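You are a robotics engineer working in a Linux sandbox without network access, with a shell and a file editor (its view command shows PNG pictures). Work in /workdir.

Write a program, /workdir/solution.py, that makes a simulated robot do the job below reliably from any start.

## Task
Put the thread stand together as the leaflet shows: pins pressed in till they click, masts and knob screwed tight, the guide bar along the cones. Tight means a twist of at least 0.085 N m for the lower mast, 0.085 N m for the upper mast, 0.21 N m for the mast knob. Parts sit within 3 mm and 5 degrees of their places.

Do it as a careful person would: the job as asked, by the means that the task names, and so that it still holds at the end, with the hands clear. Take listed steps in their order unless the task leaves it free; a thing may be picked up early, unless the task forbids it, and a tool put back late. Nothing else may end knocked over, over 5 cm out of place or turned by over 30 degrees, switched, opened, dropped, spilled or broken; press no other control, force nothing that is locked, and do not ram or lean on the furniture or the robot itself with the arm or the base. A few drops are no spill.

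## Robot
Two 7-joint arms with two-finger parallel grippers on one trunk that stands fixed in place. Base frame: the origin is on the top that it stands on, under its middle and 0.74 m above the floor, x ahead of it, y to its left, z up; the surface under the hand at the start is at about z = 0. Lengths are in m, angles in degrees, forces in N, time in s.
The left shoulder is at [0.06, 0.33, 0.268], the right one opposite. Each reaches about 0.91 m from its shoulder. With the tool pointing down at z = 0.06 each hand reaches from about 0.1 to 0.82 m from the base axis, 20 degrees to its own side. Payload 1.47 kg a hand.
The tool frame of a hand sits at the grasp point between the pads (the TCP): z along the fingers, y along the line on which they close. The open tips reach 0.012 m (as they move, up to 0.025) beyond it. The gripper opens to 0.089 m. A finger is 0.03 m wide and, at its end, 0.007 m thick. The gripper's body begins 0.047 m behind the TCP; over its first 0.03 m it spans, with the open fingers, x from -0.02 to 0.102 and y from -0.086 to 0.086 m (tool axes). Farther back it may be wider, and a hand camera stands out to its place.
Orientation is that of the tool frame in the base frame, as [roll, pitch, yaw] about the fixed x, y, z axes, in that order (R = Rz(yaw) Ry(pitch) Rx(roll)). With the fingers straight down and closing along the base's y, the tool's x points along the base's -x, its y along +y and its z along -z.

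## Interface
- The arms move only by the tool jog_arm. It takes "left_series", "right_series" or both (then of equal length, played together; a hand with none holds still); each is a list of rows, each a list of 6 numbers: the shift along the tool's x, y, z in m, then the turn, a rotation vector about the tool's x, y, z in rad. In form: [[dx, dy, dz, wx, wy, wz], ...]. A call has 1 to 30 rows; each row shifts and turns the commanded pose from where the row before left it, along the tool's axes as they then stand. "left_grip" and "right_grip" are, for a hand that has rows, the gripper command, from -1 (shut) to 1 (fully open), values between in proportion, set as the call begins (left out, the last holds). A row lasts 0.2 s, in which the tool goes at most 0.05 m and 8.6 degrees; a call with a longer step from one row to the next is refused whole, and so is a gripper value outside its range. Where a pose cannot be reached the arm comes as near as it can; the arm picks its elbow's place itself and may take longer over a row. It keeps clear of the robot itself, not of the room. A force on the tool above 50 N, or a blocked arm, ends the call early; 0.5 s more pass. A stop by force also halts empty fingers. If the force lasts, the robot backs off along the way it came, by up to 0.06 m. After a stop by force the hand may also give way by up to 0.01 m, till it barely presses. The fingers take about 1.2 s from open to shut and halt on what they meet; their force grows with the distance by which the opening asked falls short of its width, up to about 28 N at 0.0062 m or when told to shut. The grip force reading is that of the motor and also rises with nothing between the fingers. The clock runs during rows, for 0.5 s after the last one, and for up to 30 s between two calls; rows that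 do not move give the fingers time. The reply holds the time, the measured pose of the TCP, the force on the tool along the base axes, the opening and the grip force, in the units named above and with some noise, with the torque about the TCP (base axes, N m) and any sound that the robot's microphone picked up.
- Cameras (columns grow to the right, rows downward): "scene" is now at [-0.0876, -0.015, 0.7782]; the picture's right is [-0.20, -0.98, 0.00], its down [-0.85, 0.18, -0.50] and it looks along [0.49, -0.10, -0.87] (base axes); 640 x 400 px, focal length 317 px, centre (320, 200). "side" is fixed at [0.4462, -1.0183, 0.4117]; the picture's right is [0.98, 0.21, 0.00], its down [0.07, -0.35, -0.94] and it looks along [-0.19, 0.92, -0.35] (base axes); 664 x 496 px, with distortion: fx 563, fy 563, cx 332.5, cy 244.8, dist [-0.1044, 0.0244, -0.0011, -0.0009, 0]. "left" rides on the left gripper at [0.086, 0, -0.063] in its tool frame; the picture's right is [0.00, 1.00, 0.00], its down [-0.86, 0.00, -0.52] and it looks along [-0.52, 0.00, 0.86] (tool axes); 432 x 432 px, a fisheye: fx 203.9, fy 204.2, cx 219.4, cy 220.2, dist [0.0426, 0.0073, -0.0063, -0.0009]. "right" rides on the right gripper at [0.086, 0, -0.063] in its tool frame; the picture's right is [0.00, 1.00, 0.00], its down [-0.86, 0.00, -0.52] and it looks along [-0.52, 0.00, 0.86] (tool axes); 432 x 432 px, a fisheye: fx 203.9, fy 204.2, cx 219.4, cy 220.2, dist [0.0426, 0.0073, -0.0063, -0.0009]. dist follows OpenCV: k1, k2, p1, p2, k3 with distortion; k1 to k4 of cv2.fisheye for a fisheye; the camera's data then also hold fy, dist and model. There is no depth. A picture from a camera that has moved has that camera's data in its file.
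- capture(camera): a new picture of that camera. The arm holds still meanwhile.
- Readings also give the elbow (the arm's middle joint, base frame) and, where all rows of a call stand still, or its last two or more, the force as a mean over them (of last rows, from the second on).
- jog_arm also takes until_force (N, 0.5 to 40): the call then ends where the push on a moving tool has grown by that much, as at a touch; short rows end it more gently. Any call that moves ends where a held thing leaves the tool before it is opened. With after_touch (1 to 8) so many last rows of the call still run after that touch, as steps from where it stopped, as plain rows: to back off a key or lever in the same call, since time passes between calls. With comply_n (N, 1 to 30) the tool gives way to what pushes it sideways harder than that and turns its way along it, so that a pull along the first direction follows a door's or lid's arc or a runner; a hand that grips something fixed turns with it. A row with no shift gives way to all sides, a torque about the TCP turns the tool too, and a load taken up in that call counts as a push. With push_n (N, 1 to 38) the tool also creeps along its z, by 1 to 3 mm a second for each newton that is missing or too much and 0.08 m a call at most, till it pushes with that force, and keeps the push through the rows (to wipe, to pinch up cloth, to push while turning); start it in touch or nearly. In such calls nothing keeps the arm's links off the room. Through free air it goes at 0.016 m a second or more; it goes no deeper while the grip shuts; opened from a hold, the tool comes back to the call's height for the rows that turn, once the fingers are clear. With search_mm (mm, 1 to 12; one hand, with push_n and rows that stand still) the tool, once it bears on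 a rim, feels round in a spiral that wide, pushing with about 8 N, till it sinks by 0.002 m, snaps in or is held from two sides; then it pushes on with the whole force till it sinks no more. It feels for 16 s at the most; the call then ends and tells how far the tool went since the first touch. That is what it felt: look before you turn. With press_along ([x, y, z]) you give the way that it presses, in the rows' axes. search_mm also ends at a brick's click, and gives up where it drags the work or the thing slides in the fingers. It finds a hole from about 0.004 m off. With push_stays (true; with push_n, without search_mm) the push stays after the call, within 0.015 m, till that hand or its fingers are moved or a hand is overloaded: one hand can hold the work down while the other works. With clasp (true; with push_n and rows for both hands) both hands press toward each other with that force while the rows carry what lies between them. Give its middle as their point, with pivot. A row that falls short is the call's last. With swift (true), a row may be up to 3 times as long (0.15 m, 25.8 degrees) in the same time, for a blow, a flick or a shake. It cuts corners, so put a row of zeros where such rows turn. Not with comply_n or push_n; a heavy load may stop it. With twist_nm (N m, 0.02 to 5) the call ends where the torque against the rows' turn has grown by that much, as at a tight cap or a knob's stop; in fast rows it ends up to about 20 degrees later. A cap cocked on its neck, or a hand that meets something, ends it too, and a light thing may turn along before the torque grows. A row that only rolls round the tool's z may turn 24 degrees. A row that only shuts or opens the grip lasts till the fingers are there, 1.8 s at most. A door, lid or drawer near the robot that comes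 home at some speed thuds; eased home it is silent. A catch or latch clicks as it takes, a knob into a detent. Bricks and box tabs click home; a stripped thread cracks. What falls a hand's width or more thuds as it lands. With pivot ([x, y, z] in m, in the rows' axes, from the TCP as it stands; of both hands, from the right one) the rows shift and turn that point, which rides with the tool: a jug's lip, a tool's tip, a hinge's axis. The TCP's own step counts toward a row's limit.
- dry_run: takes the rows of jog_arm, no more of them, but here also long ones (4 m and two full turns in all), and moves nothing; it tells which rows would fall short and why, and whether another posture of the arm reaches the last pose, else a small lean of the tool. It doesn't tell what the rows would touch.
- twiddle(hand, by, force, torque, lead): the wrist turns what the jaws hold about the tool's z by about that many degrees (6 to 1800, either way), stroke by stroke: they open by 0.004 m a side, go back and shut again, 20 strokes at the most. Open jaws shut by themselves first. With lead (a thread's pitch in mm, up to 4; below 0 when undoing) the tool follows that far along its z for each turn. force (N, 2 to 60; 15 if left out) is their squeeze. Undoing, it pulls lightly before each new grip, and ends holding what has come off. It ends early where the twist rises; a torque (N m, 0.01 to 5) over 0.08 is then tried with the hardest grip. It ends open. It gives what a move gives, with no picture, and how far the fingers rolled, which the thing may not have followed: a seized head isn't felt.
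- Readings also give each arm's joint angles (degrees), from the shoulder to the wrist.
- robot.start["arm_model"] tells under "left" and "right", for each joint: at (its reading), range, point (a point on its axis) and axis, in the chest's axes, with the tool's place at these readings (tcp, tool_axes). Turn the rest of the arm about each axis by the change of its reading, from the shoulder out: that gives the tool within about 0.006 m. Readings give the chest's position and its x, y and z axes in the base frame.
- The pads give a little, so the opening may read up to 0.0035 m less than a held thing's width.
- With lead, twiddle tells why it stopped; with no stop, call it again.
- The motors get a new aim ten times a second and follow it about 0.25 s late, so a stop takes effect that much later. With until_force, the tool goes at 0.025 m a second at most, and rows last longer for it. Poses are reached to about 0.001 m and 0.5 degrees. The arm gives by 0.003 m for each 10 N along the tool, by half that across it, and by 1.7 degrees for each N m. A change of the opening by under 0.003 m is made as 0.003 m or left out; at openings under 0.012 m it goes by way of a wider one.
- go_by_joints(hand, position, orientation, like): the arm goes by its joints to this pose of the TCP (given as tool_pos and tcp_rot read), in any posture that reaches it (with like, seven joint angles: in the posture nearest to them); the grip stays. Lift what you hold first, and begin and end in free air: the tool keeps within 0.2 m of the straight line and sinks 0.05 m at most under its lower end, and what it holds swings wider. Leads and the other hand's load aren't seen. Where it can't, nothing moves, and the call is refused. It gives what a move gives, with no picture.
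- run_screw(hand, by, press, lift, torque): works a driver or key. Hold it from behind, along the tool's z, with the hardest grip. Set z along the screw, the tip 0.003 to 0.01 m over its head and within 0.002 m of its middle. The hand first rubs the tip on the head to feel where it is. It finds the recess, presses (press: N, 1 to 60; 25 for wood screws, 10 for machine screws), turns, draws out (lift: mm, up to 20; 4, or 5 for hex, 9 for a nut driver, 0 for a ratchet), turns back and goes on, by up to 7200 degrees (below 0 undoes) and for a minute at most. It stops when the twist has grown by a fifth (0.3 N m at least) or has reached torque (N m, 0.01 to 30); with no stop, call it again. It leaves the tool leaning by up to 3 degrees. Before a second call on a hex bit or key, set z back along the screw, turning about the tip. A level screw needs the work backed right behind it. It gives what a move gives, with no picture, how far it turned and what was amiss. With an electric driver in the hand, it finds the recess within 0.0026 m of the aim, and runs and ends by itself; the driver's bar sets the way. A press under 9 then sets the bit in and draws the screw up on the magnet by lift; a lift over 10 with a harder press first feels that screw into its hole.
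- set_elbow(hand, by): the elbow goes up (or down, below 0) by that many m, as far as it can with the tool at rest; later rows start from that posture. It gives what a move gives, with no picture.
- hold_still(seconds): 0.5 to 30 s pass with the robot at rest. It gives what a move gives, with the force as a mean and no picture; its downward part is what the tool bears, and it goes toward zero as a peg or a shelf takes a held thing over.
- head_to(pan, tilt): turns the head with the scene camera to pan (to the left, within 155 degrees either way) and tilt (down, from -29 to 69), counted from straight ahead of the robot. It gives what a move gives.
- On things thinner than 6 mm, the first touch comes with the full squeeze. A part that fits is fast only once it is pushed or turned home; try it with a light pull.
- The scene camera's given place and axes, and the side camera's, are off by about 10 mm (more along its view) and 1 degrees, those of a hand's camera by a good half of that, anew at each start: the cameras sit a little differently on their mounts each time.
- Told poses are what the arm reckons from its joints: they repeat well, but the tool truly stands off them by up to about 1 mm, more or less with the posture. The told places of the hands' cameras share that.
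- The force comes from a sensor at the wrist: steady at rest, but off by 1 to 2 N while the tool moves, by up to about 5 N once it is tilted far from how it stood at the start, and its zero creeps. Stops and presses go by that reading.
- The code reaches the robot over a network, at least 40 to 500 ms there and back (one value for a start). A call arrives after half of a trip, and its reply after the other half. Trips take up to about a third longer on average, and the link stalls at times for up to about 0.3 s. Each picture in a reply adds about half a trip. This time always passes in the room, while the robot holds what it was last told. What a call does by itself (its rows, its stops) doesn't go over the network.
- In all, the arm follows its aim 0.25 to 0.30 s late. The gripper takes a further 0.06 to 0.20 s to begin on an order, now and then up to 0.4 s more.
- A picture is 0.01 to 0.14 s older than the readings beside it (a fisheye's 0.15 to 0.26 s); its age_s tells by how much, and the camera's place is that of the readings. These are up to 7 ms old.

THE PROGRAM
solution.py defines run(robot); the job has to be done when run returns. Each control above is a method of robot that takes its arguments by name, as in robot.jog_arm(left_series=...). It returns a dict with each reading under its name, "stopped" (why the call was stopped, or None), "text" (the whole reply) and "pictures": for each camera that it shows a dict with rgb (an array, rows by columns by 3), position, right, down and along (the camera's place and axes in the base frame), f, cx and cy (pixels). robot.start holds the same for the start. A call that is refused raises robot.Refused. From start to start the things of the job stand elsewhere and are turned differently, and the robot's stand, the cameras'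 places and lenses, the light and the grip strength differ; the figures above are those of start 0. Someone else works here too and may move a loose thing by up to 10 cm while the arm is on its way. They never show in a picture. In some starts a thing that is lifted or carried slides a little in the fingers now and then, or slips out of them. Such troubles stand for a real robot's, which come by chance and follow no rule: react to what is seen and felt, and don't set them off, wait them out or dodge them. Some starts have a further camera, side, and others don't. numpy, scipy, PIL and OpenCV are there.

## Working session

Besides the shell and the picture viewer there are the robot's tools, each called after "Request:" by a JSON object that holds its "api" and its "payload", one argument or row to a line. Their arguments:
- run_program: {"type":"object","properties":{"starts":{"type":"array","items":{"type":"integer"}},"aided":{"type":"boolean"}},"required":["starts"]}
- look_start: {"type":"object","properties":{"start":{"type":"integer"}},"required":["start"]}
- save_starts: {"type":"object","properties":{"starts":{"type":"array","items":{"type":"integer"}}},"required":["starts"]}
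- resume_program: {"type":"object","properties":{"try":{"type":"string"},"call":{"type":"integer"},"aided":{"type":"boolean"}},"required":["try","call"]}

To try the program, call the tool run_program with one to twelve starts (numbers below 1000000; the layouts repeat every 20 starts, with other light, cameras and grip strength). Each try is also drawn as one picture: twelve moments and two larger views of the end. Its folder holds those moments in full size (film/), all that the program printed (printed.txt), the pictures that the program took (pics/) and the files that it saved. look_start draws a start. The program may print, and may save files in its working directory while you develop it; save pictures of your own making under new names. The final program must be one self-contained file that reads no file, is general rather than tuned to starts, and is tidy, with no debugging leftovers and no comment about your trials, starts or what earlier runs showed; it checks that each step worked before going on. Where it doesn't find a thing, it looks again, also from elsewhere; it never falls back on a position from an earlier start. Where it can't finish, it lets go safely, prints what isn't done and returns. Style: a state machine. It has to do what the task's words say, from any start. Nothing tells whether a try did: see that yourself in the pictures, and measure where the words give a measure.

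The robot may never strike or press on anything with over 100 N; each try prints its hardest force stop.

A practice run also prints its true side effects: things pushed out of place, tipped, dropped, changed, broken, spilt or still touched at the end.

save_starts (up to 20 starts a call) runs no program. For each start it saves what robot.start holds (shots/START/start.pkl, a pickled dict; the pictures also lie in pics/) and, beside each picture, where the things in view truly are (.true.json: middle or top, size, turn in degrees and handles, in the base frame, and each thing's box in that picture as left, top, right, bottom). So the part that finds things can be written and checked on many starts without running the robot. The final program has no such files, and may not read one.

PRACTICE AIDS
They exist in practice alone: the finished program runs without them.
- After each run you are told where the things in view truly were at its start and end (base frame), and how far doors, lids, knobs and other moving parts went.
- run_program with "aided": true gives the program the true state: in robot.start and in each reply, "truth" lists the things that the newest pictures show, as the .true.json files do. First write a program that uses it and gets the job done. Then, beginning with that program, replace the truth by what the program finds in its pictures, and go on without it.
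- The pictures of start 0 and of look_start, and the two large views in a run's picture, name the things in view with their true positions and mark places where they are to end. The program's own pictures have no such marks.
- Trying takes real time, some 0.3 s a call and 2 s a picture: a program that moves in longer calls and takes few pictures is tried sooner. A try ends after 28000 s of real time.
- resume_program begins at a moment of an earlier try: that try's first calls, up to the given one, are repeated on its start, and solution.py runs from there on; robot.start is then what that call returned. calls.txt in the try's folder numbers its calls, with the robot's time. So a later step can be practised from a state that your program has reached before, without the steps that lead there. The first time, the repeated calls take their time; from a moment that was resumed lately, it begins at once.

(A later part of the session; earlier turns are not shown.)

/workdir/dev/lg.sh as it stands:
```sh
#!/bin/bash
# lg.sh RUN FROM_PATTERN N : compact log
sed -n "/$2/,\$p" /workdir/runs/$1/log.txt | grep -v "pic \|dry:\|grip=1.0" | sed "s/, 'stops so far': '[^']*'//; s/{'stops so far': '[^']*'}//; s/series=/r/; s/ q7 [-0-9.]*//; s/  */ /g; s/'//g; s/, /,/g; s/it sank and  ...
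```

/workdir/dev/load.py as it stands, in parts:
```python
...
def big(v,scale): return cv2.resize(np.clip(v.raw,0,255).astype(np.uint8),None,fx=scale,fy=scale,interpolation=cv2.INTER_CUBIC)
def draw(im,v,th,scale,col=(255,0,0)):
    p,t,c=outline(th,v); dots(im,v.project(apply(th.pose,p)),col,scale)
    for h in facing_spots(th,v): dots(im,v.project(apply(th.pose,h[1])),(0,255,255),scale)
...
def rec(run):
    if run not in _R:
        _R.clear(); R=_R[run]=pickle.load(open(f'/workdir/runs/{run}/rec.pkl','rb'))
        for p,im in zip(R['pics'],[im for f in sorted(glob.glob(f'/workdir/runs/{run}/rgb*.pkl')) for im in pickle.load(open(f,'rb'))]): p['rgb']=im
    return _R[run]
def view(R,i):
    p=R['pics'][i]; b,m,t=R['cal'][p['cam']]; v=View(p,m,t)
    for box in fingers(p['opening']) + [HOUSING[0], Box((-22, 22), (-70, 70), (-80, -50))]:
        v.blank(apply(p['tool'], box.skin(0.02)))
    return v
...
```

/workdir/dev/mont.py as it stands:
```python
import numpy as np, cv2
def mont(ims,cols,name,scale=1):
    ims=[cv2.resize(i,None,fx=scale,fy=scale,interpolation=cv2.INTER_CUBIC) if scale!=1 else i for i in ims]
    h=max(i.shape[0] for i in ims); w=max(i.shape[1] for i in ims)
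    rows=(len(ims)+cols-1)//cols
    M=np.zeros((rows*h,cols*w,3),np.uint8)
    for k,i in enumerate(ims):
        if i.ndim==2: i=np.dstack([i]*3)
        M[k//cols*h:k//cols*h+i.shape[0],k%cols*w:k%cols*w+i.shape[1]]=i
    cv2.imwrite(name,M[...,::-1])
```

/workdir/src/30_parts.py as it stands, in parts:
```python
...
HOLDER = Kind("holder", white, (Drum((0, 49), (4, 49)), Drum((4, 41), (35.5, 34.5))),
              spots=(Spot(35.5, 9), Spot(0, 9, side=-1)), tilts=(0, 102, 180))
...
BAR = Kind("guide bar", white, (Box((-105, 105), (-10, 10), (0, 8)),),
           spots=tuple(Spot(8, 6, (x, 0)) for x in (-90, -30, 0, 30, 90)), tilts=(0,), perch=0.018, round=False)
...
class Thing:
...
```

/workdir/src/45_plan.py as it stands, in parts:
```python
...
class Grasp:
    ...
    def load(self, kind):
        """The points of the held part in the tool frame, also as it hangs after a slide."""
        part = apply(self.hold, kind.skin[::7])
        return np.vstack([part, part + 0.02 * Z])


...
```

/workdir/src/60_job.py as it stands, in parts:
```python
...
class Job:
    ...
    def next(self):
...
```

```bash
cd /workdir && dev/lg.sh 025_start15 "397.3 FIT" 40 120 | grep "fit:\|SETB\|SET_D\|found\|plan\|mm=" ; grep "  base\|holder 0" runs/025_start8/log.txt | head -5 | cut -c1-120;  grep -m1 "  base" runs/025_start15/log.txt; cat > /tmp/p6.py <<'EOF'
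exec(open('/workdir/dev/load.py').read())
ims=[]
def add(run,f,th=None):
    R=rec(run); i=next(i for i,p in enumerate(R['pics']) if f(p)); v=view(R,i); p=R['pics'][i]; im=big(v,1.1)
    if th: draw(im,v,th(p),1.1)
    ims.append(im)
add('025_start8',lambda p:p['clock']>548,lambda p:Thing(HOLDER,p['part']))
add('025_start0',lambda p:p['clock']>959,lambda p:Thing(BAR,p['tool']@p['hold']))
add('025_start1',lambda p:p['clock']>465)
cv2.imwrite('/tmp/a.png',np.hstack(ims)[...,::-1])
EOF
python3 /tmp/p6.py; grep -h -A1 "PLAN guide bar" runs/0{15,23,25}_start*/log.txt | grep " plan " | cut -c1-80 | sort -k12 | awk '{print $11,$12,$13}' | sort | uniq -c | tr '\n' ';'
```

```text
 407.3 jog l mm=5 n=9 along=3 r5 -> [272.7,-275.8,116.4] F [-0.7,1.1,0.8] w 0.0384 {stopped: row 5 (left): sank,the left
 408.6 SETBACK the part does not go on
 412.7 fit: holder 0.59 at [271.2,-277.5,150.7] tilt 1 ERR [-3.8,-1.5,0.7] truetilt 27 moved [0.7,0.1,0.1] 
 418.0 SETBACK the part does not go on
 420.2 SET_DOWN right holder call 186
 426.4 fit: holder 0.39 at [160.3,226.8,58.1] tilt 6 ERR [-3.7,-0.2,1.1] truetilt 30 moved [-0.3,0.1,-0.3] 
 446.3 found holder 0.98 at [150.4,228.2,17.8] tilt 0 ERR [-1.6,-0.8,-0.2] truetilt 0
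 446.3 plan left lean 20 slant 20 roll 4->81 w 39.6 cost 0.72 cpu 1.2
 459.1 fit: holder 0.86 at [151.2,228.3,17.8] tilt 0 ERR [-0.8,-0.7,-0.2] truetilt 0 moved [0.8,0.0,0.0] 
 459.1 fit: holder 0.86 at [151.2,228.3,17.7] tilt 0 ERR [-0.8,-0.7,-0.3] truetilt 0 moved [0.4,-0.0,-0.0] 
 472.2 fit: holder 0.82 at [271.6,-277.2,152.7] tilt 0 ERR [-0.4,-0.2,0.7] truetilt 0 moved [-0.5,-0.4,0.4] 
 483.5 fit: holder 0.99 at [270.1,-278.2,42.2] tilt 1 ERR [0.1,-1.2,1.2] truetilt 1 moved [-0.7,-1.1,1.4] 
  91.5   base [279.9, -146.2] 123.8 boards [(0.75, [270.6, -23.4]), (0.75, [-289.2, -37.8])]
  91.5    holder 0.82 at [98.6, 58.3, 25.8] tilt 0 ERR [0.6, 1.3, -0.2] truetilt 0
  91.5    holder 0.78 at [130.0, -11.0, 25.8] tilt 0 ERR [-1.0, 1.0, -0.2] truetilt 0
  91.5    holder 0.50 at [-82.0, 86.5, 13.0] tilt 0 ERR [-6.0, 6.5, -5.0] truetilt 0
 154.3   base [279.9, -146.2] 123.8
 104.5   base [290.7, -187.3] 99.92 boards [(0.8, [269.9, -27.4]), (0.69, [-291.7, -31.9])]
     28 20.0 cost 0.04;      1 20.0 cost 0.06;      5 20.0 cost 0.50;      4 20.0 cost 0.98;      4 20.0 cost 1.08;      1 20.0 cost 1.54;
```

View /tmp/a.png

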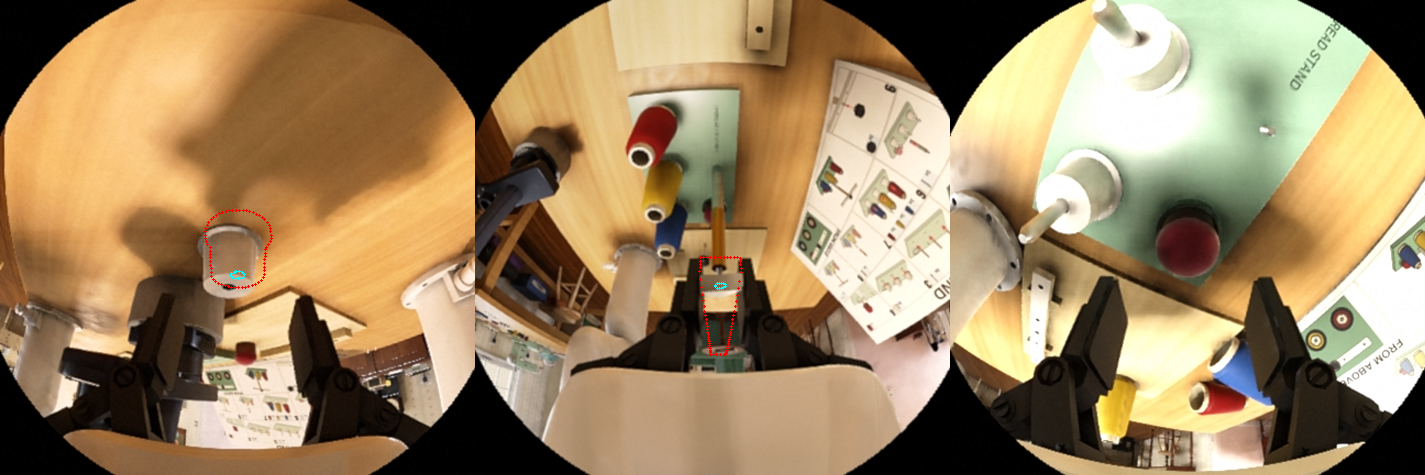

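```bash
cd /workdir && sed -n '/PLAN guide bar/,/CARRY guide bar/p' runs/025_start0/log.txt | head -14 | cut -c1-150;  python3 dev/plans.py 025_start0 935 8 | head -9; sed -n '/551.0 FIND/,$p' runs/025_start8/log.txt | sed 's/; short by.*//; s/row [0-9, ]* (row/(row/' | cut -c1-100 | uniq -c -w 22 | head -50
```

```text
 928.7 PLAN guide bar call 315
 928.7    dry: right : row 14, 15, 16, 17, 18, 19 (row 14: the arm would meet the robot's body; short by 0.029 m and 0.0 degrees; another postur
 928.7    dry: right : row 14 (row 14: the arm would meet the robot's body; short by 0.029 m and 0.0 degrees; no clear posture reaches the last 
 928.7    dry: right : row 6, 7, 8, 9, 10, 11, 12, 13, 14, 15, 16, 17, 18 (row 6: the arm would meet the robot's body; short by 0.015 m and 2.0 
 928.7    dry: right : row 6, 7, 8 (row 6: the arm would meet the robot's body; short by 0.015 m and 2.0 degrees; no clear posture reaches the l
 928.7   plan right lean 20 slant 20 roll -45->30 w 20.0 cost 3.49 cpu 0.6
 928.7 PICK guide bar call 320
 939.1     jog r series=30 grip=-0.15 -> [212.6, -441.8, 175.1] F [1.3, -0.2, 0.9] w 0.0374 q7 17.4  
 941.9    pic 65 right call 323
 941.9    fit: guide bar 1.00 at [165.9, -360.0, 22.0] tilt 0 ERR [-0.1, 1.0, 0.0] truetilt 0 moved [0.9, 1.2, 0.0] skew 0.1
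 941.9    fit: guide bar 1.00 at [165.8, -360.2, 22.0] tilt 0 ERR [-0.2, 0.8, 0.0] truetilt 0 moved [0.8, 1.0, 0.0] skew 0.1
 946.4     jog r force=6.0 series=8 -> [155.7, -449.3, 38.6] F [1.0, -0.5, 0.9] w 0.0374 q7 32.8  
 948.0     jog r series=1 grip=-1.0 -> [155.7, -449.2, 38.5] F [1.2, -0.4, 1.0] w 0.0202 q7 32.5  
 950.2     jog r force=10.0 series=7 -> [155.6, -449.4, 53.6] F [1.1, -0.4, 0.2] w 0.0202 q7 33.8  foot 32.8
part guide bar [ 0.16 -0.36  0.02] top bearing 81 tilt 0 base [ 0.25 -0.08] 84
seat    5.3 ok 1 right lean  35 slant 35->35 roll  -63->  34 strain 1.8->0.5 crowd 0.2->0.0 at [ 0.3  -0.05]
seat    5.4 ok 1 right lean  20 slant 20->20 roll  -65->  35 strain 3.2->0.0 crowd 0.2->0.0 at [ 0.3  -0.05]
seat    5.5 ok 1 right lean  35 slant 35->35 roll  -76->  37 strain 2.5->0.2 crowd 0.8->0.1 at [ 0.3  -0.08]
seat    5.5 ok 1 right lean  35 slant 35->35 roll  104->  38 strain 2.8->0.0 crowd 0.8->0.1 at [ 0.3  -0.09]
seat    5.6 ok 1 right lean  35 slant 35->35 roll  117->  42 strain 2.5->0.1 crowd 0.2->0.0 at [ 0.29 -0.12]
seat    6.0 ok 1 right lean  20 slant 20->20 roll  115->  41 strain 3.9->0.0 crowd 0.2->0.0 at [ 0.29 -0.12]
seat    6.0 ok 1 right lean  50 slant 50->50 roll  105->  39 strain 2.6->0.3 crowd 0.1->0.1 at [ 0.3 -0.1]
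seat    6.3 ok 1 right lean  20 slant 20->20 roll  -45->  30 strain 0.7->0.3 crowd 1.5->0.0 at [0.31 0.  ]
      1  551.0 FIND right holder call 326
      9  560.6    dry: right : (row 14: the arm would meet the robot's body
      1  569.0     jog l series=30 grip=1.0 -> [24.1, 133.6, 258.9] F [0.1, -0.1, 0.2] w 0.0888 q7 27.9 {'st
      1  569.0   SETBACK stopped in row 23 (left hand): the arm was blocked (arm near the robot's body); the
      1  569.0 RECOVER right holder call 340
      1  569.0 FIND right holder call 340
      9  574.8    dry: right : (row 14: the arm would meet the robot's body
      1  587.9    pic 52 left call 355
      1  592.8    pic 53 left call 358
      1  598.5    pic 54 left call 361
      1  614.3    GBJ [-10.1, -42.2, -30.2, 130.4, -19.7, 88.2, 22.2] -> [-54.9, -34.9, 0.1, 131.4, -0.1, 83
      3  614.3    dry: right : (row 10: the arm would meet the robot's body
      1  618.7    pic 55 left call 370
      1  623.6    pic 56 left call 373
      1  628.5    pic 57 left call 376
      1  637.6    pic 58 left call 379
      1  642.5    pic 59 left call 382
      1  647.5    pic 60 left call 385
      1  657.4    pic 61 left call 388
      5  657.4    dry: left : (row 3: the arm would meet the other arm
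      1  663.5    pic 62 left call 396
      2  663.5    dry: left : (row 3: the arm would meet the other arm
      1  668.8    pic 63 left call 401
      1  668.8    fit: holder 0.09 at [298.1, -237.1, 38.8] tilt 0 ERR [47.1, -72.1, -2.2] truetilt 0 moved 
      1  688.3    GBJ [-148.5, 69.3, 137.0, 126.5, -42.5, 109.8, 50.9] -> [-55.4, -35.0, 0.3, 131.4, 0.3, 83
      1  695.9    pic 64 right call 408
      1  700.8    pic 65 right call 411
      1  705.6    pic 66 right call 414
      1  715.1    pic 67 right call 417
      1  720.0    pic 68 right call 420
      1  724.9    pic 69 right call 423
      1  734.8    pic 70 right call 426
      1  739.7    pic 71 right call 429
      1  744.6    pic 72 right call 432
     11  744.6    dry: right : (row 5: the arm is stretched
      1  760.5    GBJ [25.0, -64.4, -43.0, 127.8, -39.2, 104.9, 46.5] -> [-54.9, -35.1, -0.1, 131.6, -0.1, 8
     10  760.5    dry: left : (row 10: the arm is stretched
      1  767.2    pic 73 right call 459
      1  772.2    pic 74 right call 462
      1  777.1    pic 75 right call 465
      1  787.6    pic 76 right call 468
      1  792.5    pic 77 right call 471
      1  797.4    pic 78 right call 474
```

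```bash
cd /workdir && wc -l src/*.py && cat src/00_head.py src/45_plan.py
```

```text
   21 src/00_head.py
   84 src/10_geometry.py
   43 src/15_solids.py
  137 src/20_view.py
   78 src/25_base.py
  177 src/30_parts.py
  218 src/35_find.py
  242 src/40_arm.py
  274 src/45_plan.py
  285 src/50_cell.py
  363 src/60_job.py
 1922 total
"""Puts the thread stand together in the order of its leaflet.

The hand cameras are first calibrated on the stand's base.  A state machine
then takes each part through FIND, PICK, (RIGHT,) FIT and CHECK.  Parts are
located by fitting their outlines to the pictures; every move is checked
against what is known to stand on the table.  Lengths are in metres and
angles in degrees; a pose is a 4 x 4 matrix in the robot's base frame.
"""
import heapq
import itertools
from contextlib import suppress
from copy import copy
from dataclasses import dataclass, replace
from enum import Enum, auto
from functools import cache, cached_property

import cv2
import numpy as np
from scipy.ndimage import distance_transform_edt
from scipy.optimize import least_squares
from scipy.spatial.transform import Rotation
# ---------------------------------------------------------------- planning grasps

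STAND = Kind("stud and ring", None, (Drum((20, 7), (33, 7), at=STUD), Drum((20, 44), (28, 44), at=RING)))
COLUMN = Kind("column", None, (Drum((0, 130), (20, 130)), Drum((20, 105), (300, 105))))
POST = Kind("head post", None, (Drum((0, 100), (700, 100)),))
EASEL = Kind("leaflet", None, (Box((-210, 210), (-120, 0), (0, 306)),))
UNSEEN = Kind("what has not been seen yet", None, (Box((-1000, 1000), (-1000, 1000), (0, 270)),))
RACK = Kind("pin rack", None, (Box((-35, 35), (-16, 16), (-10, 12)),))
RESTS = Kind("bar rests", None, (Box((-64, -52), (-21, 21), (-10, 0)), Box((52, 64), (-21, 21), (-10, 0))))
HOVER = 0.04  # a carried part waits this far over what takes it, in case it has slid
LEAFLET_GIVE = 0.006  # the leaflet slides away from a finger that grazes it


def clearance(points, obstacles, most=0.05):
    """The least distance of the points from the obstacles, if under `most`."""
    least = most
    for thing in obstacles:
        near = points[np.sum((points - thing.centre) ** 2, axis=1) < (thing.kind.size + least) ** 2]
        if len(near):
            least = min(least, float(thing.distance(near).min()) + LEAFLET_GIVE * (thing.kind is EASEL))
    return least


@dataclass(eq=False)
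class Step:
    """One step of the leaflet.  Heights are those of the part's foot over the table."""
    name: str
    kind: Kind
    place: np.ndarray  # in the base's frame
    meets: float  # where the part first meets what takes it
    rests: float  # where it rests once it is put on
    home: float  # where it ends, after pressing or screwing
    grips: tuple  # (x, z) in mm: points of the part for the middle of the pads
    torque: float = 0.0
    rolled: float = 0.0  # how far it has been screwed since it was put on
    part: Thing = None  # once the step is done

    @property
    def needs_force(self):
        return self.home < self.rests

    @property
    def slack(self):
        """How much higher than expected the part may seem to rest; a mast can slide in the fingers unseen."""
        return 0.04 if self.kind.thin else min(0.005, 0.6 * (self.meets - self.rests))

    def seat(self, base, height):
        return base @ frame(flat(self.place) + Z * height)

    def holds(self, thing, base):
        """Whether a thing stands in this place, though perhaps not home or askew."""
        foot = apply(inverse(self.seat(base, self.rests)), thing.pose[:3, 3])
        return gap(foot, 0 * Z) < 0.004 and self.home - self.rests - 0.006 < foot[2] < 0.005 and thing.tilt < 8


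def skew(thing, base):
    """The least turn that would set a long thing along the base."""
    return 0.0 if thing.kind.round else wrap(2 * (bearing(base[:3, 0]) - bearing(thing.pose[:3, 0]))) / 2


def leaflet_steps():
    sides = ("left", "middle", "right")
    return ([Step(f"{side} pin", PIN, hole, 0.020, 0.018, 0.008, ((0, 37),)) for side, hole in zip(sides, HOLES)]
            + [Step(f"{side} holder", HOLDER, hole, 0.093, 0.023, 0.023, ((0, 27), (0, 33))) for side, hole in zip(sides, HOLES)]
            + [Step("pincushion", CUSHION, RING, 0.028, 0.020, 0.020, ((0, 31), (0, 25))),
               Step("lower mast", LOWER_MAST, STUD, 0.033, 0.024, 0.020, ((0, 72), (0, 86)), torque=0.2)]
            + [Step(kind.name, kind, hole, 0.093, 0.026, 0.026, ((0, 58), (0, 72))) for kind, hole in zip(CONES, HOLES)]
            + [Step("upper mast", UPPER_MAST, STUD, 0.138, 0.125, 0.120, ((0, 58), (0, 70)), torque=0.2),
               Step("guide bar", BAR, STUD, 0.223, 0.205, 0.205, ((0, 11), (28, 11), (-28, 11), (86, 11), (-86, 11))),
               Step("knob", KNOB, STUD, 0.223, 0.219, 0.213, ((0, 24), (0, 12)), torque=0.27)])


@dataclass
class Grasp:
    """A way to hold a part."""
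    pose: np.ndarray  # of the tool at the part
    hold: np.ndarray  # of the part in the tool frame
    width: float
    opening: float
    backoff: float  # along the tool, from where the finger tips are well clear of the part
    cost: float

    @property
    def lean(self):
        return between(self.hold[:3, 2], -Z)

    def before(self, pose):
        return pose @ frame(-Z * self.backoff)

    def load(self, kind):
        """The points of the held part in the tool frame, also as it hangs after a slide."""
        part = apply(self.hold, kind.skin[::7])
        return np.vstack([part, part + 0.02 * Z])


def grasp_at(part, rotation, point, supports):
    """The deepest grasp with the tool turned so and its pads aimed at a point of the part, or None."""
    kind = part.kind
    aim = apply(part.pose, point)
    local = (apply(part.pose, kind.skin) - aim) @ rotation
    lane = local[np.abs(local[:, 0]) < 0.016]
    width = 2 * np.abs(lane[np.abs(lane[:, 2]) < 0.017, 1]).max()
    opening = min(OPEN, width + 0.018)
    pads = np.vstack([gripper_points(width), gripper_points(opening)])
    pads = pads[pads[:, 2] > -0.02]
    pose = frame(aim - rotation[:, 2] * (tip_reach(width) - 0.018), rotation)
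    for _ in range(2):
        pose = pose @ frame(Z * max(0.0, sunk(apply(pose, pads), supports) + 0.0015) / rotation[2, 2])
    hold = inverse(pose) @ part.pose
    local = apply(hold, kind.skin)
    lane = local[np.abs(local[:, 0]) < 0.016]
    between_pads = lane[np.abs(lane[:, 2] - tip_reach(width) + 0.019) < 0.018]
    if not len(between_pads) or np.abs(between_pads[:, 1]).max() < 0.45 * width - 0.001:
        return None
    width = 2 * np.abs(between_pads[:, 1]).max()
    bearing_points = between_pads[np.abs(between_pads[:, 1]) > width / 2 - 0.001]
    bite = min(tip_reach(width) - bearing_points[:, 2].min(), 0.018)
    if bite < 0.003 or part.distance(apply(pose, gripper_points(width + 0.004))).min() < 0.001:
        return None
    backoff = tip_reach(opening) - lane[:, 2].min() + 0.03
    return Grasp(pose, hold, width, opening, backoff, 1.5 * (1 - bite / 0.018) ** 2 + 30 * abs(point[0]))


def grasps(step, part, supports, upright_only):
    """Ways to take the part, with the jaws closing across its axis and the tool leaning along it."""
    leans = (0,) if upright_only else (0, 20, 35, 50, 62, 76, 90, 120, 135, 150, 180)
    sides = range(0, 360, 15 if part.kind.round else 180)
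    level = swing(part.pose[:3, 2], Z)
    spin = turn(Z, bearing(part.pose[:3, 2]) - bearing(level @ part.pose[:3, 0])) if part.lying else np.eye(3)
    for lean, about, (rank, (x, z)) in itertools.product({*leans, *np.negative(leans)}, sides, enumerate(step.grips)):
        rotation = part.pose[:3, :3] @ spin @ turn(Z, about) @ turn(Y, lean) @ DOWN
        slant = between(rotation[:, 2], -Z)
        if slant < 66 and abs(rotation[2, 1]) < 0.55:
            grasp = grasp_at(part, rotation, np.array([x, 0, z]) / 1000, supports)
            if grasp:
                grasp.cost += (slant / 45) ** 2 + 0.3 * (lean != 0) + 0.1 * rank
                grasp.cost += 3.0 * (step.needs_force and lean != 0) + 6 * abs(rotation[2, 1]) * part.lying
                yield grasp


def crowding(grasp, pose, obstacles, supports):
    """The cost of bringing the tool to a pose along its axis; infinite if it would touch something."""
    hand = gripper_points(grasp.opening)
    if max(sunk(apply(pose, hand), supports), sunk(apply(pose, hand[hand[:, 2] < -0.04]), supports) + 0.007) > 0:
        return np.inf
    sweep = np.vstack([hand - Z * back for back in np.linspace(0, grasp.backoff, 4)])
    sweep = np.vstack([apply(pose, sweep), apply(shifted(pose, 0.04 * Z), hand), apply(shifted(pose, 0.08 * Z), hand)])
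    room = clearance(sweep, obstacles, 0.014)
    return np.inf if room < 0.001 else 3.0 * (1 - room / 0.014) ** 2


def set_downs(grasp, kind, spot):
    """(tilt, tool pose) for the ways to stand or lay a held part on a level spot."""
    lean = np.degrees(np.arctan2(-grasp.hold[0, 2], -grasp.hold[2, 2]))
    lying = [side * kind.lies_at for side in (-1, 1) if kind.round]
    for tilt in [0] * (kind is not PIN) + lying:
        slant = wrap(lean + tilt)
        for yaw in range(0, 360, 30) if abs(slant) < 66 else ():
            pose = frame(rotation=turn(Z, yaw) @ turn(Y, slant) @ DOWN)
            part = Thing(kind, pose @ grasp.hold)
            lowest = min(part.bottom, apply(pose, gripper_points(grasp.opening))[:, 2].min() - 0.001)
            if part.bottom - lowest < 0.006 * (tilt != 0) + 1e-6:
                yield abs(tilt), shifted(pose, spot - flat(part.centre) - Z * lowest)


def strain(arm, pose):
    """How awkward a pose is for an arm."""
    wrist = apply(pose, WRIST)
    near, far = gap(wrist, arm.foot), gap(pose[:3, 3], arm.foot)
    inward = max(0.0, (far - near) / WRIST[2]) * ramp(near, 0.45, 0.7)
    across = min(gap(point, arm.foot * [1, -1, 1]) for point in (wrist, pose[:3, 3]))
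    excesses = [(abs(arm.roll(pose)) - 70) / 55, (0.24 - near) / 0.05, (near - 0.45) / 0.2, (0.2 - far) / 0.06,
                (0.29 - across) / 0.05]
    return float(np.sum(np.maximum(excesses, 0.0) ** 2)) + 3 * inward


def alike(a, b):
    """Whether two tool poses are much the same."""
    return np.linalg.norm(a[:3, 3] - b[:3, 3]) < 0.04 and np.sum(a[:3, :3] * b[:3, :3]) > 2.89


@dataclass
class Plan:
    """Which arm takes a part, how, and where its tool goes with it."""
    arm: Arm
    grasp: Grasp
    place: np.ndarray = None
    to_seat: bool = True  # else the part is only set down where it is easier to take


class Planner:
    """Finds the cheapest plan for a part.  Each test is made only once a plan is the cheapest left."""

    def __init__(self, table, step, part, ruled_out, times_set_down):
        self.table, self.step, self.part, self.ruled_out = table, step, part, list(ruled_out)
        self.obstacles = table.obstacles(but=part)
        self.in_place = step.holds(part, table.base)
        self.detour = 5.0 + 3.0 * times_set_down if times_set_down < 6 else np.inf  # the cost of one more
        self.queue, self.count = [], itertools.count()

    def offer(self, cost, test, plan):
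        if cost < np.inf:
            heapq.heappush(self.queue, (cost, next(self.count), test, plan))

    def from_table(self):
        table = self.table
        for grasp, arm in itertools.product(grasps(self.step, self.part, table.supports, self.in_place), table.arms):
            self.offer(grasp.cost + strain(arm, grasp.pose) + 1.5 * (arm not in table.out), self.take, Plan(arm, grasp))
        return self.best()

    def from_hand(self, arm, grasp):
        self.offer_ends(0.0, Plan(arm, grasp))
        self.offer(30.0, self.reach, Plan(arm, grasp, grasp.pose, to_seat=False))
        return self.best()

    def best(self):
        while self.queue and len(self.ruled_out) < 120:
            cost, _, test, plan = heapq.heappop(self.queue)
            poses = [pose for pose in (plan.grasp.pose, plan.place) if pose is not None]
            if not any(arm is plan.arm and alike(pose, old) for arm, old in self.ruled_out for pose in poses):
                if test(cost, plan):
                    return plan
        raise Setback(f"there is no way to take the {self.part.kind.name}")

    def take(self, cost, plan):
        cost += crowding(plan.grasp, plan.grasp.pose, self.obstacles, self.table.supports)
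        if self.in_place:
            trued = self.part.pose @ frame(rotation=turn(Z, skew(self.part, self.table.base)))
            self.offer(cost, self.reach, replace(plan, place=trued @ inverse(plan.grasp.hold)))
        else:
            self.offer_ends(cost, plan)

    def offer_ends(self, cost, plan):
        self.offer(cost + self.detour, self.aside, plan)
        if plan.grasp.lean < 95:
            self.offer(cost, self.seat, plan)

    def offer_place(self, cost, plan):
        arm = plan.arm
        cost += (between(plan.place[:3, 2], -Z) / 45) ** 2 + abs(arm.roll(plan.place) - arm.roll(plan.grasp.pose)) / 400
        self.offer(cost + strain(arm, plan.place), self.put, plan)

    def seat(self, cost, plan):
        seat = self.step.seat(self.table.base, self.step.rests)
        for yaw in range(0, 360, 15 if self.part.kind.round else 180):
            self.offer_place(cost, replace(plan, place=seat @ frame(rotation=turn(Z, yaw)) @ inverse(plan.grasp.hold)))

    @cached_property
    def lay_bys(self):
        return self.table.lay_bys(self.part)

    def aside(self, cost, plan):
        for more, spot in self.lay_bys:
            for tilt, place in set_downs(plan.grasp, self.part.kind, spot):
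                if tilt < self.part.tilt - 45 or tilt < self.part.tilt + 45 and gap(spot, self.part.centre) > 0.06:
                    top = (place @ plan.grasp.hold)[:3, 2]
                    awkward = min(between(top, flat(arm.foot - spot)) + 200 * gap(arm.foot, spot) for arm in self.table.arms)
                    later = (tilt > 0) * (self.detour - 1 + awkward / 100)
                    self.offer_place(cost + more + later, replace(plan, place=place, to_seat=False))

    def put(self, cost, plan):
        self.offer(cost + crowding(plan.grasp, plan.place, self.obstacles, self.table.supports), self.reach, plan)

    def reach(self, cost, plan):
        table, arm, grasp = self.table, plan.arm, plan.grasp
        table.make_room(arm)
        there = [arm.pose] if arm.laden else table.free_way(arm, grasp.before(grasp.pose)) + [grasp.pose]
        over = shifted(plan.place, (HOVER + plan.to_seat * (self.step.meets - self.step.rests)) * Z)
        bulk = np.vstack([gripper_points(grasp.width), grasp.load(self.part.kind)])
        onward = [] if self.in_place else table.way(arm, there[-1], over, bulk, self.part)
        if table.allows(arm, there + onward + [plan.place], self.part):
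            return True
        self.ruled_out.append((arm, plan.place if arm.laden or table.allows(arm, there, self.part) else grasp.pose))
        return False
```

```bash
cd /workdir && cat src/50_cell.py
```

```text
# ---------------------------------------------------------------- the table and the moves over it

LIKELY, SURE = 0.33, 0.43  # strict scores at which a thing may be there, and at which the search for it ends
THERE = 0.4  # the plain score that bears out a thing where it is expected
CLOSE, HIGH = 0.165, 0.26  # heights of the tool for a look
CRUISE = 0.135  # over every loose part


class Table:
    """What is known to stand on the table, and the moves and looks that keep clear of it."""

    def __init__(self, robot):
        self.robot = robot
        readings = dict(robot.start)
        self.arms = [Arm(robot, name, readings) for name in ("right", "left")]
        self.out = list(self.arms)  # the arms that are not parked
        self.robot_parts = [Thing(COLUMN, frame(arm.foot)) for arm in self.arms] + [Thing(POST, frame(-0.03 * X))]
        self.base = np.eye(4)
        self.leaflet = Thing(UNSEEN, np.eye(4))
        self.boards, self.racks, self.loose, self.fitted = [], [], [], []
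        self.missed = []  # sightings at which the fingers found nothing
        self.suspected = []  # a lost part may have fallen onto its seat
        self.first_views = []  # from before anything was moved

    @property
    def supports(self):
        return [Thing(SLAB, self.base)] + self.boards

    def obstacles(self, but=None):
        things = ([self.leaflet, Thing(STAND, self.base)] + self.robot_parts + self.racks + self.loose + self.fitted
                  + self.suspected)
        return [thing for thing in things if thing is not but]

    def lay_bys(self, part):
        """(cost, point) for some level spots between the robot and the leaflet with room for a part."""
        obstacles, patch = self.obstacles(but=part), np.vstack([Drum.RING * (part.kind.size + 0.008), 0 * Z])
        spots = []
        for x, y in itertools.product(np.arange(-0.38, 0.39, 0.02), np.arange(-0.12, 0.21, 0.02)):
            spot = apply(self.base, (x, y, 0.0))
            levels = ground(spot + patch, self.supports)
            if spot[0] > 0.12 and np.ptp(levels) == 0 and levels[0] < BASE_TOP:
                spot[2] = levels[0]
                room = clearance(spot[None] + 0.01 * Z, obstacles, 0.2) - part.kind.size
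                ease = min(abs(gap(spot, arm.foot) - 0.34) for arm in self.arms)
                if room > 0.015:
                    spots.append((2 - 20 * min(room, 0.1) + 6 * ease + gap(spot, part.centre), spot))
        kept = []
        for cost, spot in sorted(spots, key=lambda entry: entry[0]):
            if all(gap(spot, other) > 0.08 for _, other in kept):
                kept.append((cost, spot))
        return kept[:4]

    # -- moving

    def in_the_way(self, but):
        """The obstacles that the robot does not avoid by itself."""
        return [thing for thing in self.obstacles(but) if thing not in self.robot_parts]

    def allows(self, arm, goals, but=None):
        """Whether an arm can go through these goals with its forearm clear of everything."""
        forearm = arm.forearm(goals)
        room = min(clearance(forearm, self.in_the_way(but), FOREARM), forearm[:, 2].min() - BASE_TOP)
        return room >= FOREARM and arm.reaches(goals)

    def way(self, arm, start, goal, points, but=None):
        """Waypoints for the tool, with these points riding on it, that pass over everything between."""
        near = step_between(start, goal)
        if np.linalg.norm(near[:3]) < 0.02 and np.linalg.norm(near[3:]) < 0.2:
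            return [goal]
        obstacles = self.in_the_way(but)
        for floor in (CRUISE, 0.16, 0.2, 0.25, 0.3):
            up, over = (shifted(pose, Z * max(0.0, floor - apply(pose, points)[:, 2].min())) for pose in (start, goal))
            across = arm.way_out(up, over) + arm.way_out(over, up)[::-1] + [over]
            swept = np.vstack([apply(pose, points) for pose in arm.route(across, 0.02, 12, up)])
            if clearance(swept, obstacles, 0.015) >= 0.015 and swept[:, 2].min() > floor - 0.02:
                break
        return [up, *across, goal]

    def free_way(self, arm, goal):
        return self.way(arm, arm.pose, goal, arm.bulk)

    def park(self, arm):
        for angle in (55, 35, 75):
            way = self.free_way(arm, arm.facing(arm.foot + 0.3 * heading(angle * arm.side) + 0.33 * Z, 0))
            if arm.reaches(way):
                break
        arm.move(*way, exact=False)
        if (arm.askew or not alike(arm.pose, way[-1])) and arm.pose[2, 3] > 0.25:
            arm.straighten(way[-1])
        self.out.remove(arm)

    def make_room(self, arm):
        """Parks the other arm."""
        for other in [other for other in self.out if other is not arm]:
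            self.park(other)

    def go(self, arm, way, **options):
        self.make_room(arm)
        self.out = [arm]
        arm.move(*way, rest=2, **options)

    # -- looking

    def look_at(self, arm, point, roll):
        """A view from about this point, or None if the arm cannot get there."""
        self.make_room(arm)
        outward = flat(point - arm.foot)
        for push, lift in itertools.product((0.0, 0.06), (0.0, 0.05, 0.12)):
            pose = arm.facing(point + unit(outward) * (max(0.0, 0.2 - gap(point, arm.foot)) + push) + lift * Z, roll)
            points = apply(pose, arm.bulk)
            if clearance(points, self.obstacles()) > 0.02 and points[:, 2].min() > CRUISE:
                way = self.free_way(arm, pose)
                if self.allows(arm, way):
                    self.go(arm, way, opening=None if arm.laden else OPEN, exact=False)
                    view = arm.look()
                    if arm.laden:
                        view.blank(apply(arm.pose, arm.cargo))
                    return view
        return None

    def look_round(self, arm, shots):
        """Views for (point, roll) pairs, taken in the order that is nearest for the wrist."""
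        if abs(shots[-1][1] - arm.roll(arm.pose)) < abs(shots[0][1] - arm.roll(arm.pose)):
            shots = shots[::-1]
        return [view for view in (self.look_at(arm, *shot) for shot in shots) if view]

    def views_of(self, point, height, arm=None):
        """Views of a spot from three sides, by the arm that is best placed."""
        arms = sorted(self.arms, key=lambda arm: abs(gap(point, arm.foot) - 0.33) - 0.08 * (arm in self.out))
        views = []
        for arm in [arm] if arm else arms:
            if len(views) < 2:
                views += self.look_round(arm, [(flat(point) + Z * height, roll) for roll in (-100, 0, 100)])
        return views

    def overview(self):
        """Finds the base and the leaflet, roughly, with the head camera."""
        for head in (None, (0, 62), (-25, 55), (25, 55), (0, 45)):
            if head:
                self.robot.head_to(pan=head[0], tilt=head[1])
            view = View(self.robot.capture(camera="scene")["pictures"]["scene"])
            base = spot_base(view)
            if base is not None:
                view.correct(np.eye(4), colour_cast([view], base))
                sheet = spot_flat(LEAFLET, [view], apply(base, -0.28 * Y), 0.3, turns(base, 30, 30))
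                if sheet:
                    self.base, self.leaflet = base, Thing(EASEL, sheet.pose)
                    return
        raise Setback("the base and the leaflet are not in sight")

    def calibrate(self, arm):
        """Calibrates an arm's camera on the base; returns the base's pose and the views."""
        centre, views = flat(self.base[:3, 3]), []
        for rolls in ((-105, -35, 35, 105), (70, 0, -70)):
            views += self.look_round(arm, [(centre - 0.03 * heading(bearing(centre - arm.foot) + roll) + Z * z, roll)
                                           for roll, z in zip(rolls, itertools.cycle((0.22, 0.165)))])
            if len(views) > 2:
                base, mount, share = calibrate(views, self.base)
                if share > 0.65:
                    arm.mount, arm.tint = mount, colour_cast(views, base)
                    for view in views:
                        view.correct(arm.mount, arm.tint)
                    return base, views
        raise Setback(f"the {arm.name} camera does not make out the base")

    def place_leaflet(self, views):
        sheet = refine(Thing(LEAFLET, self.leaflet.pose), views, [0.02, 0.02, 0, 0, 0, 3], reaches=(16, 12, 8, 5, 2, 2))
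        if sheet.score > 0.4:
            self.leaflet = Thing(EASEL, sheet.pose)

    def base_stands(self, views):
        """Whether the views show the base where it is thought to be, or too little of it to tell."""
        slab, views = Thing(SLAB, self.base), [view.without(self.fitted) for view in views]
        if sum(agreement(slab, view)[1] for view in views) < 0.25:
            return True
        return verdict(slab, views) > max(0.6, refine(slab, views, [0.003, 0.003, 0, 0, 0, 1]).score - 0.1)

    def move_base(self, pose):
        for thing in self.fitted:
            thing.pose = pose @ inverse(self.base) @ thing.pose
        self.base = pose

    def find_base(self, arm):
        """Finds the base anew, with what is on it, if it has moved."""
        views = self.views_of(self.base[:3, 3], 0.24, arm)
        if self.base_stands(views):
            return
        slab = spot_flat(SLAB, views, self.base[:3, 3], 0.3, turns(self.base, 45))
        if slab is None:
            raise Setback("the base is not in sight")
        self.move_base(slab.pose)
        views = [view.without(self.fitted) for view in views]
        self.move_base(refine(slab, views, [0.002, 0.002, 0, 0, 0, 1], reaches=(3, 2, 2)).pose)

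    def could_be(self, thing):
        """Whether there is room for a thing where it seems to be."""
        sideways, ahead, _ = apply(inverse(self.leaflet.pose), flat(thing.centre))
        if abs(sideways) < 0.21 and -0.14 < ahead < 0:
            return False
        if sum(other.kind is thing.kind and gap(other.centre, thing.centre) < 0.015 for other in self.missed) > 1:
            return False
        core = thing.centre + (apply(thing.pose, thing.kind.corners[::5]) - thing.centre) * 0.4
        others = self.robot_parts + self.fitted + self.loose
        return all(np.mean(other.distance(core) < 0.002) < 0.3 for other in others
                   if gap(other.centre, thing.centre) < other.kind.size + thing.kind.size)

    def spot(self, kind, views, centre, reach, tilts):
        """Likely things of a kind round a spot that are not known yet, the best first."""
        rough = [thing for tilt in tilts for thing in search(
            kind, views, centre, reach, kind.perch if kind.perch and not tilt else 0.004, [tilt], self.could_be)]
        if reach < 0.3:
            rough += search(kind, views, centre, reach, 0.004 if kind is BAR else BASE_TOP, tilts, self.could_be)
        found = [settle(thing, views, self.supports, (4, 2, 2) if kind.thin else (8, 4, 2, 2)) for thing in rough]
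        found += [settle(lengthwise(thing, views), views, self.supports)
                  for thing in distinct(found, 0.01)[:5] if kind is BAR or kind.thin and thing.lying]
        found = list(filter(self.could_be, found))
        for thing in found:
            if kind.thin and thing.lying:  # edges and shadows can look like a fallen rod, but were there before
                before = sorted(self.first_views, key=lambda view: gap(view.eye, thing.centre))[:4]
                thing.score -= max(0.0, verdict(thing, before, strict=True) - 0.25)
        return [thing for thing in distinct(found, 0.025) if thing.score > LIKELY]

    def survey(self):
        """Calibrates both cameras and notes what lies on either side of the base."""
        for arm in self.arms[::-1]:
            self.park(arm)
        self.overview()
        views, bases = [], []
        for arm, spots in zip(self.arms, (((-0.24, -0.03), (-0.38, -0.1)), ((0.24, -0.05), (0.34, 0.05)))):
            base, more = self.calibrate(arm)
            if not bases:
                self.leaflet.pose = shifted(self.leaflet.pose, base[:3, 3] - self.base[:3, 3])
            self.base, bases, views = base, bases + [base], views + more
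            self.place_leaflet(views)
            near, far = (apply(self.base, (*spot, 0.2)) for spot in spots)
            views += self.look_round(arm, [(near, roll) for roll in (-100, 0, 100)])
            views += self.look_round(arm, [(far + 0.04 * Z, roll) for roll in (-60, 60)])
        self.base, self.first_views = bases[0] @ twisted(step_between(*bases) / 2), views
        self.place_leaflet(views)
        for side, board, kinds in ((1, PIN_BOARD, (HOLDER, CUSHION, PIN)),
                                   (-1, CONE_BOARD, (*CONES, BAR, UPPER_MAST, KNOB, LOWER_MAST))):
            centre = apply(self.base, (0.3 * side, -0.03, 0))
            nearest = sorted(views, key=lambda view: gap(view.eye, centre))[:7]
            self.boards += filter(None, [spot_flat(board, nearest, centre, 0.25, turns(self.base, 10))])
            for kind in kinds:
                found = self.spot(kind, nearest, centre, 0.3, kind.tilts[:1 if kind.thin else None])
                self.loose += found[:3 if kind in (PIN, HOLDER) else 1]
                for view in nearest:
                    view.maps.clear()
        self.racks = ([Thing(RACK, frame(pin.pose[:3, 3], self.base[:3, :3])) for pin in self.loose if pin.kind is PIN]
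                      + [Thing(RESTS, bar.pose) for bar in self.loose if bar.kind is BAR])

    def on_seat(self, step, views):
        """The step's part as the views show it on its seat."""
        guesses = [Thing(step.kind, step.seat(self.base, height) @ frame(rotation=turn(Z, yaw)))
                   for height in {step.home, step.rests} for yaw in ([0] if step.kind.round else range(0, 180, 3))]
        best = max(guesses, key=lambda thing: verdict(thing, views))
        return refine(best, views, [0.001, 0.001, 0.0025, 1, 1, 3 * (not step.kind.round)], reaches=(4, 2, 2))

    def study(self, step, point, height):
        """Looks at a spot from three sides; returns the likely new parts for the step there, the best first."""
        views = self.views_of(point, height)
        found = self.spot(step.kind, views, point, height * 0.95, step.kind.tilts) if views else []
        if views and gap(point, apply(self.base, step.place)) < 0.6 * height:
            seated = self.on_seat(step, views)
            seated.score = verdict(seated, views, strict=True)
            if seated.score > max([SURE - 0.05] + [thing.score - 0.1 for thing in found]):
                return [seated]
        return found

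    def hunt(self, step, point, height):
        """Looks for a step's part round a point first, then all over the table; returns it, or None."""
        spots = [apply(self.base, (x, y, 0)) for x in (-0.5, -0.25, 0.0, 0.25, 0.5) for y in (-0.15, 0.1)]
        tried, best = [], None
        for spot, height in [(point, height)] + [(spot, HIGH) for spot in sorted(spots, key=lambda p: gap(p, point))]:
            for thing in self.study(step, spot, height)[:2]:
                if any(gap(thing.centre, centre) < 0.03 for centre in tried):
                    continue
                tried.append(thing.centre)
                close = height == CLOSE and gap(thing.centre, spot) < 0.08
                found = [thing] if close else self.study(step, thing.centre, CLOSE)[:1]
                best = max(filter(None, [best, *found]), key=lambda thing: thing.score, default=None)
                if best and best.score > SURE:
                    return best
        return best
```

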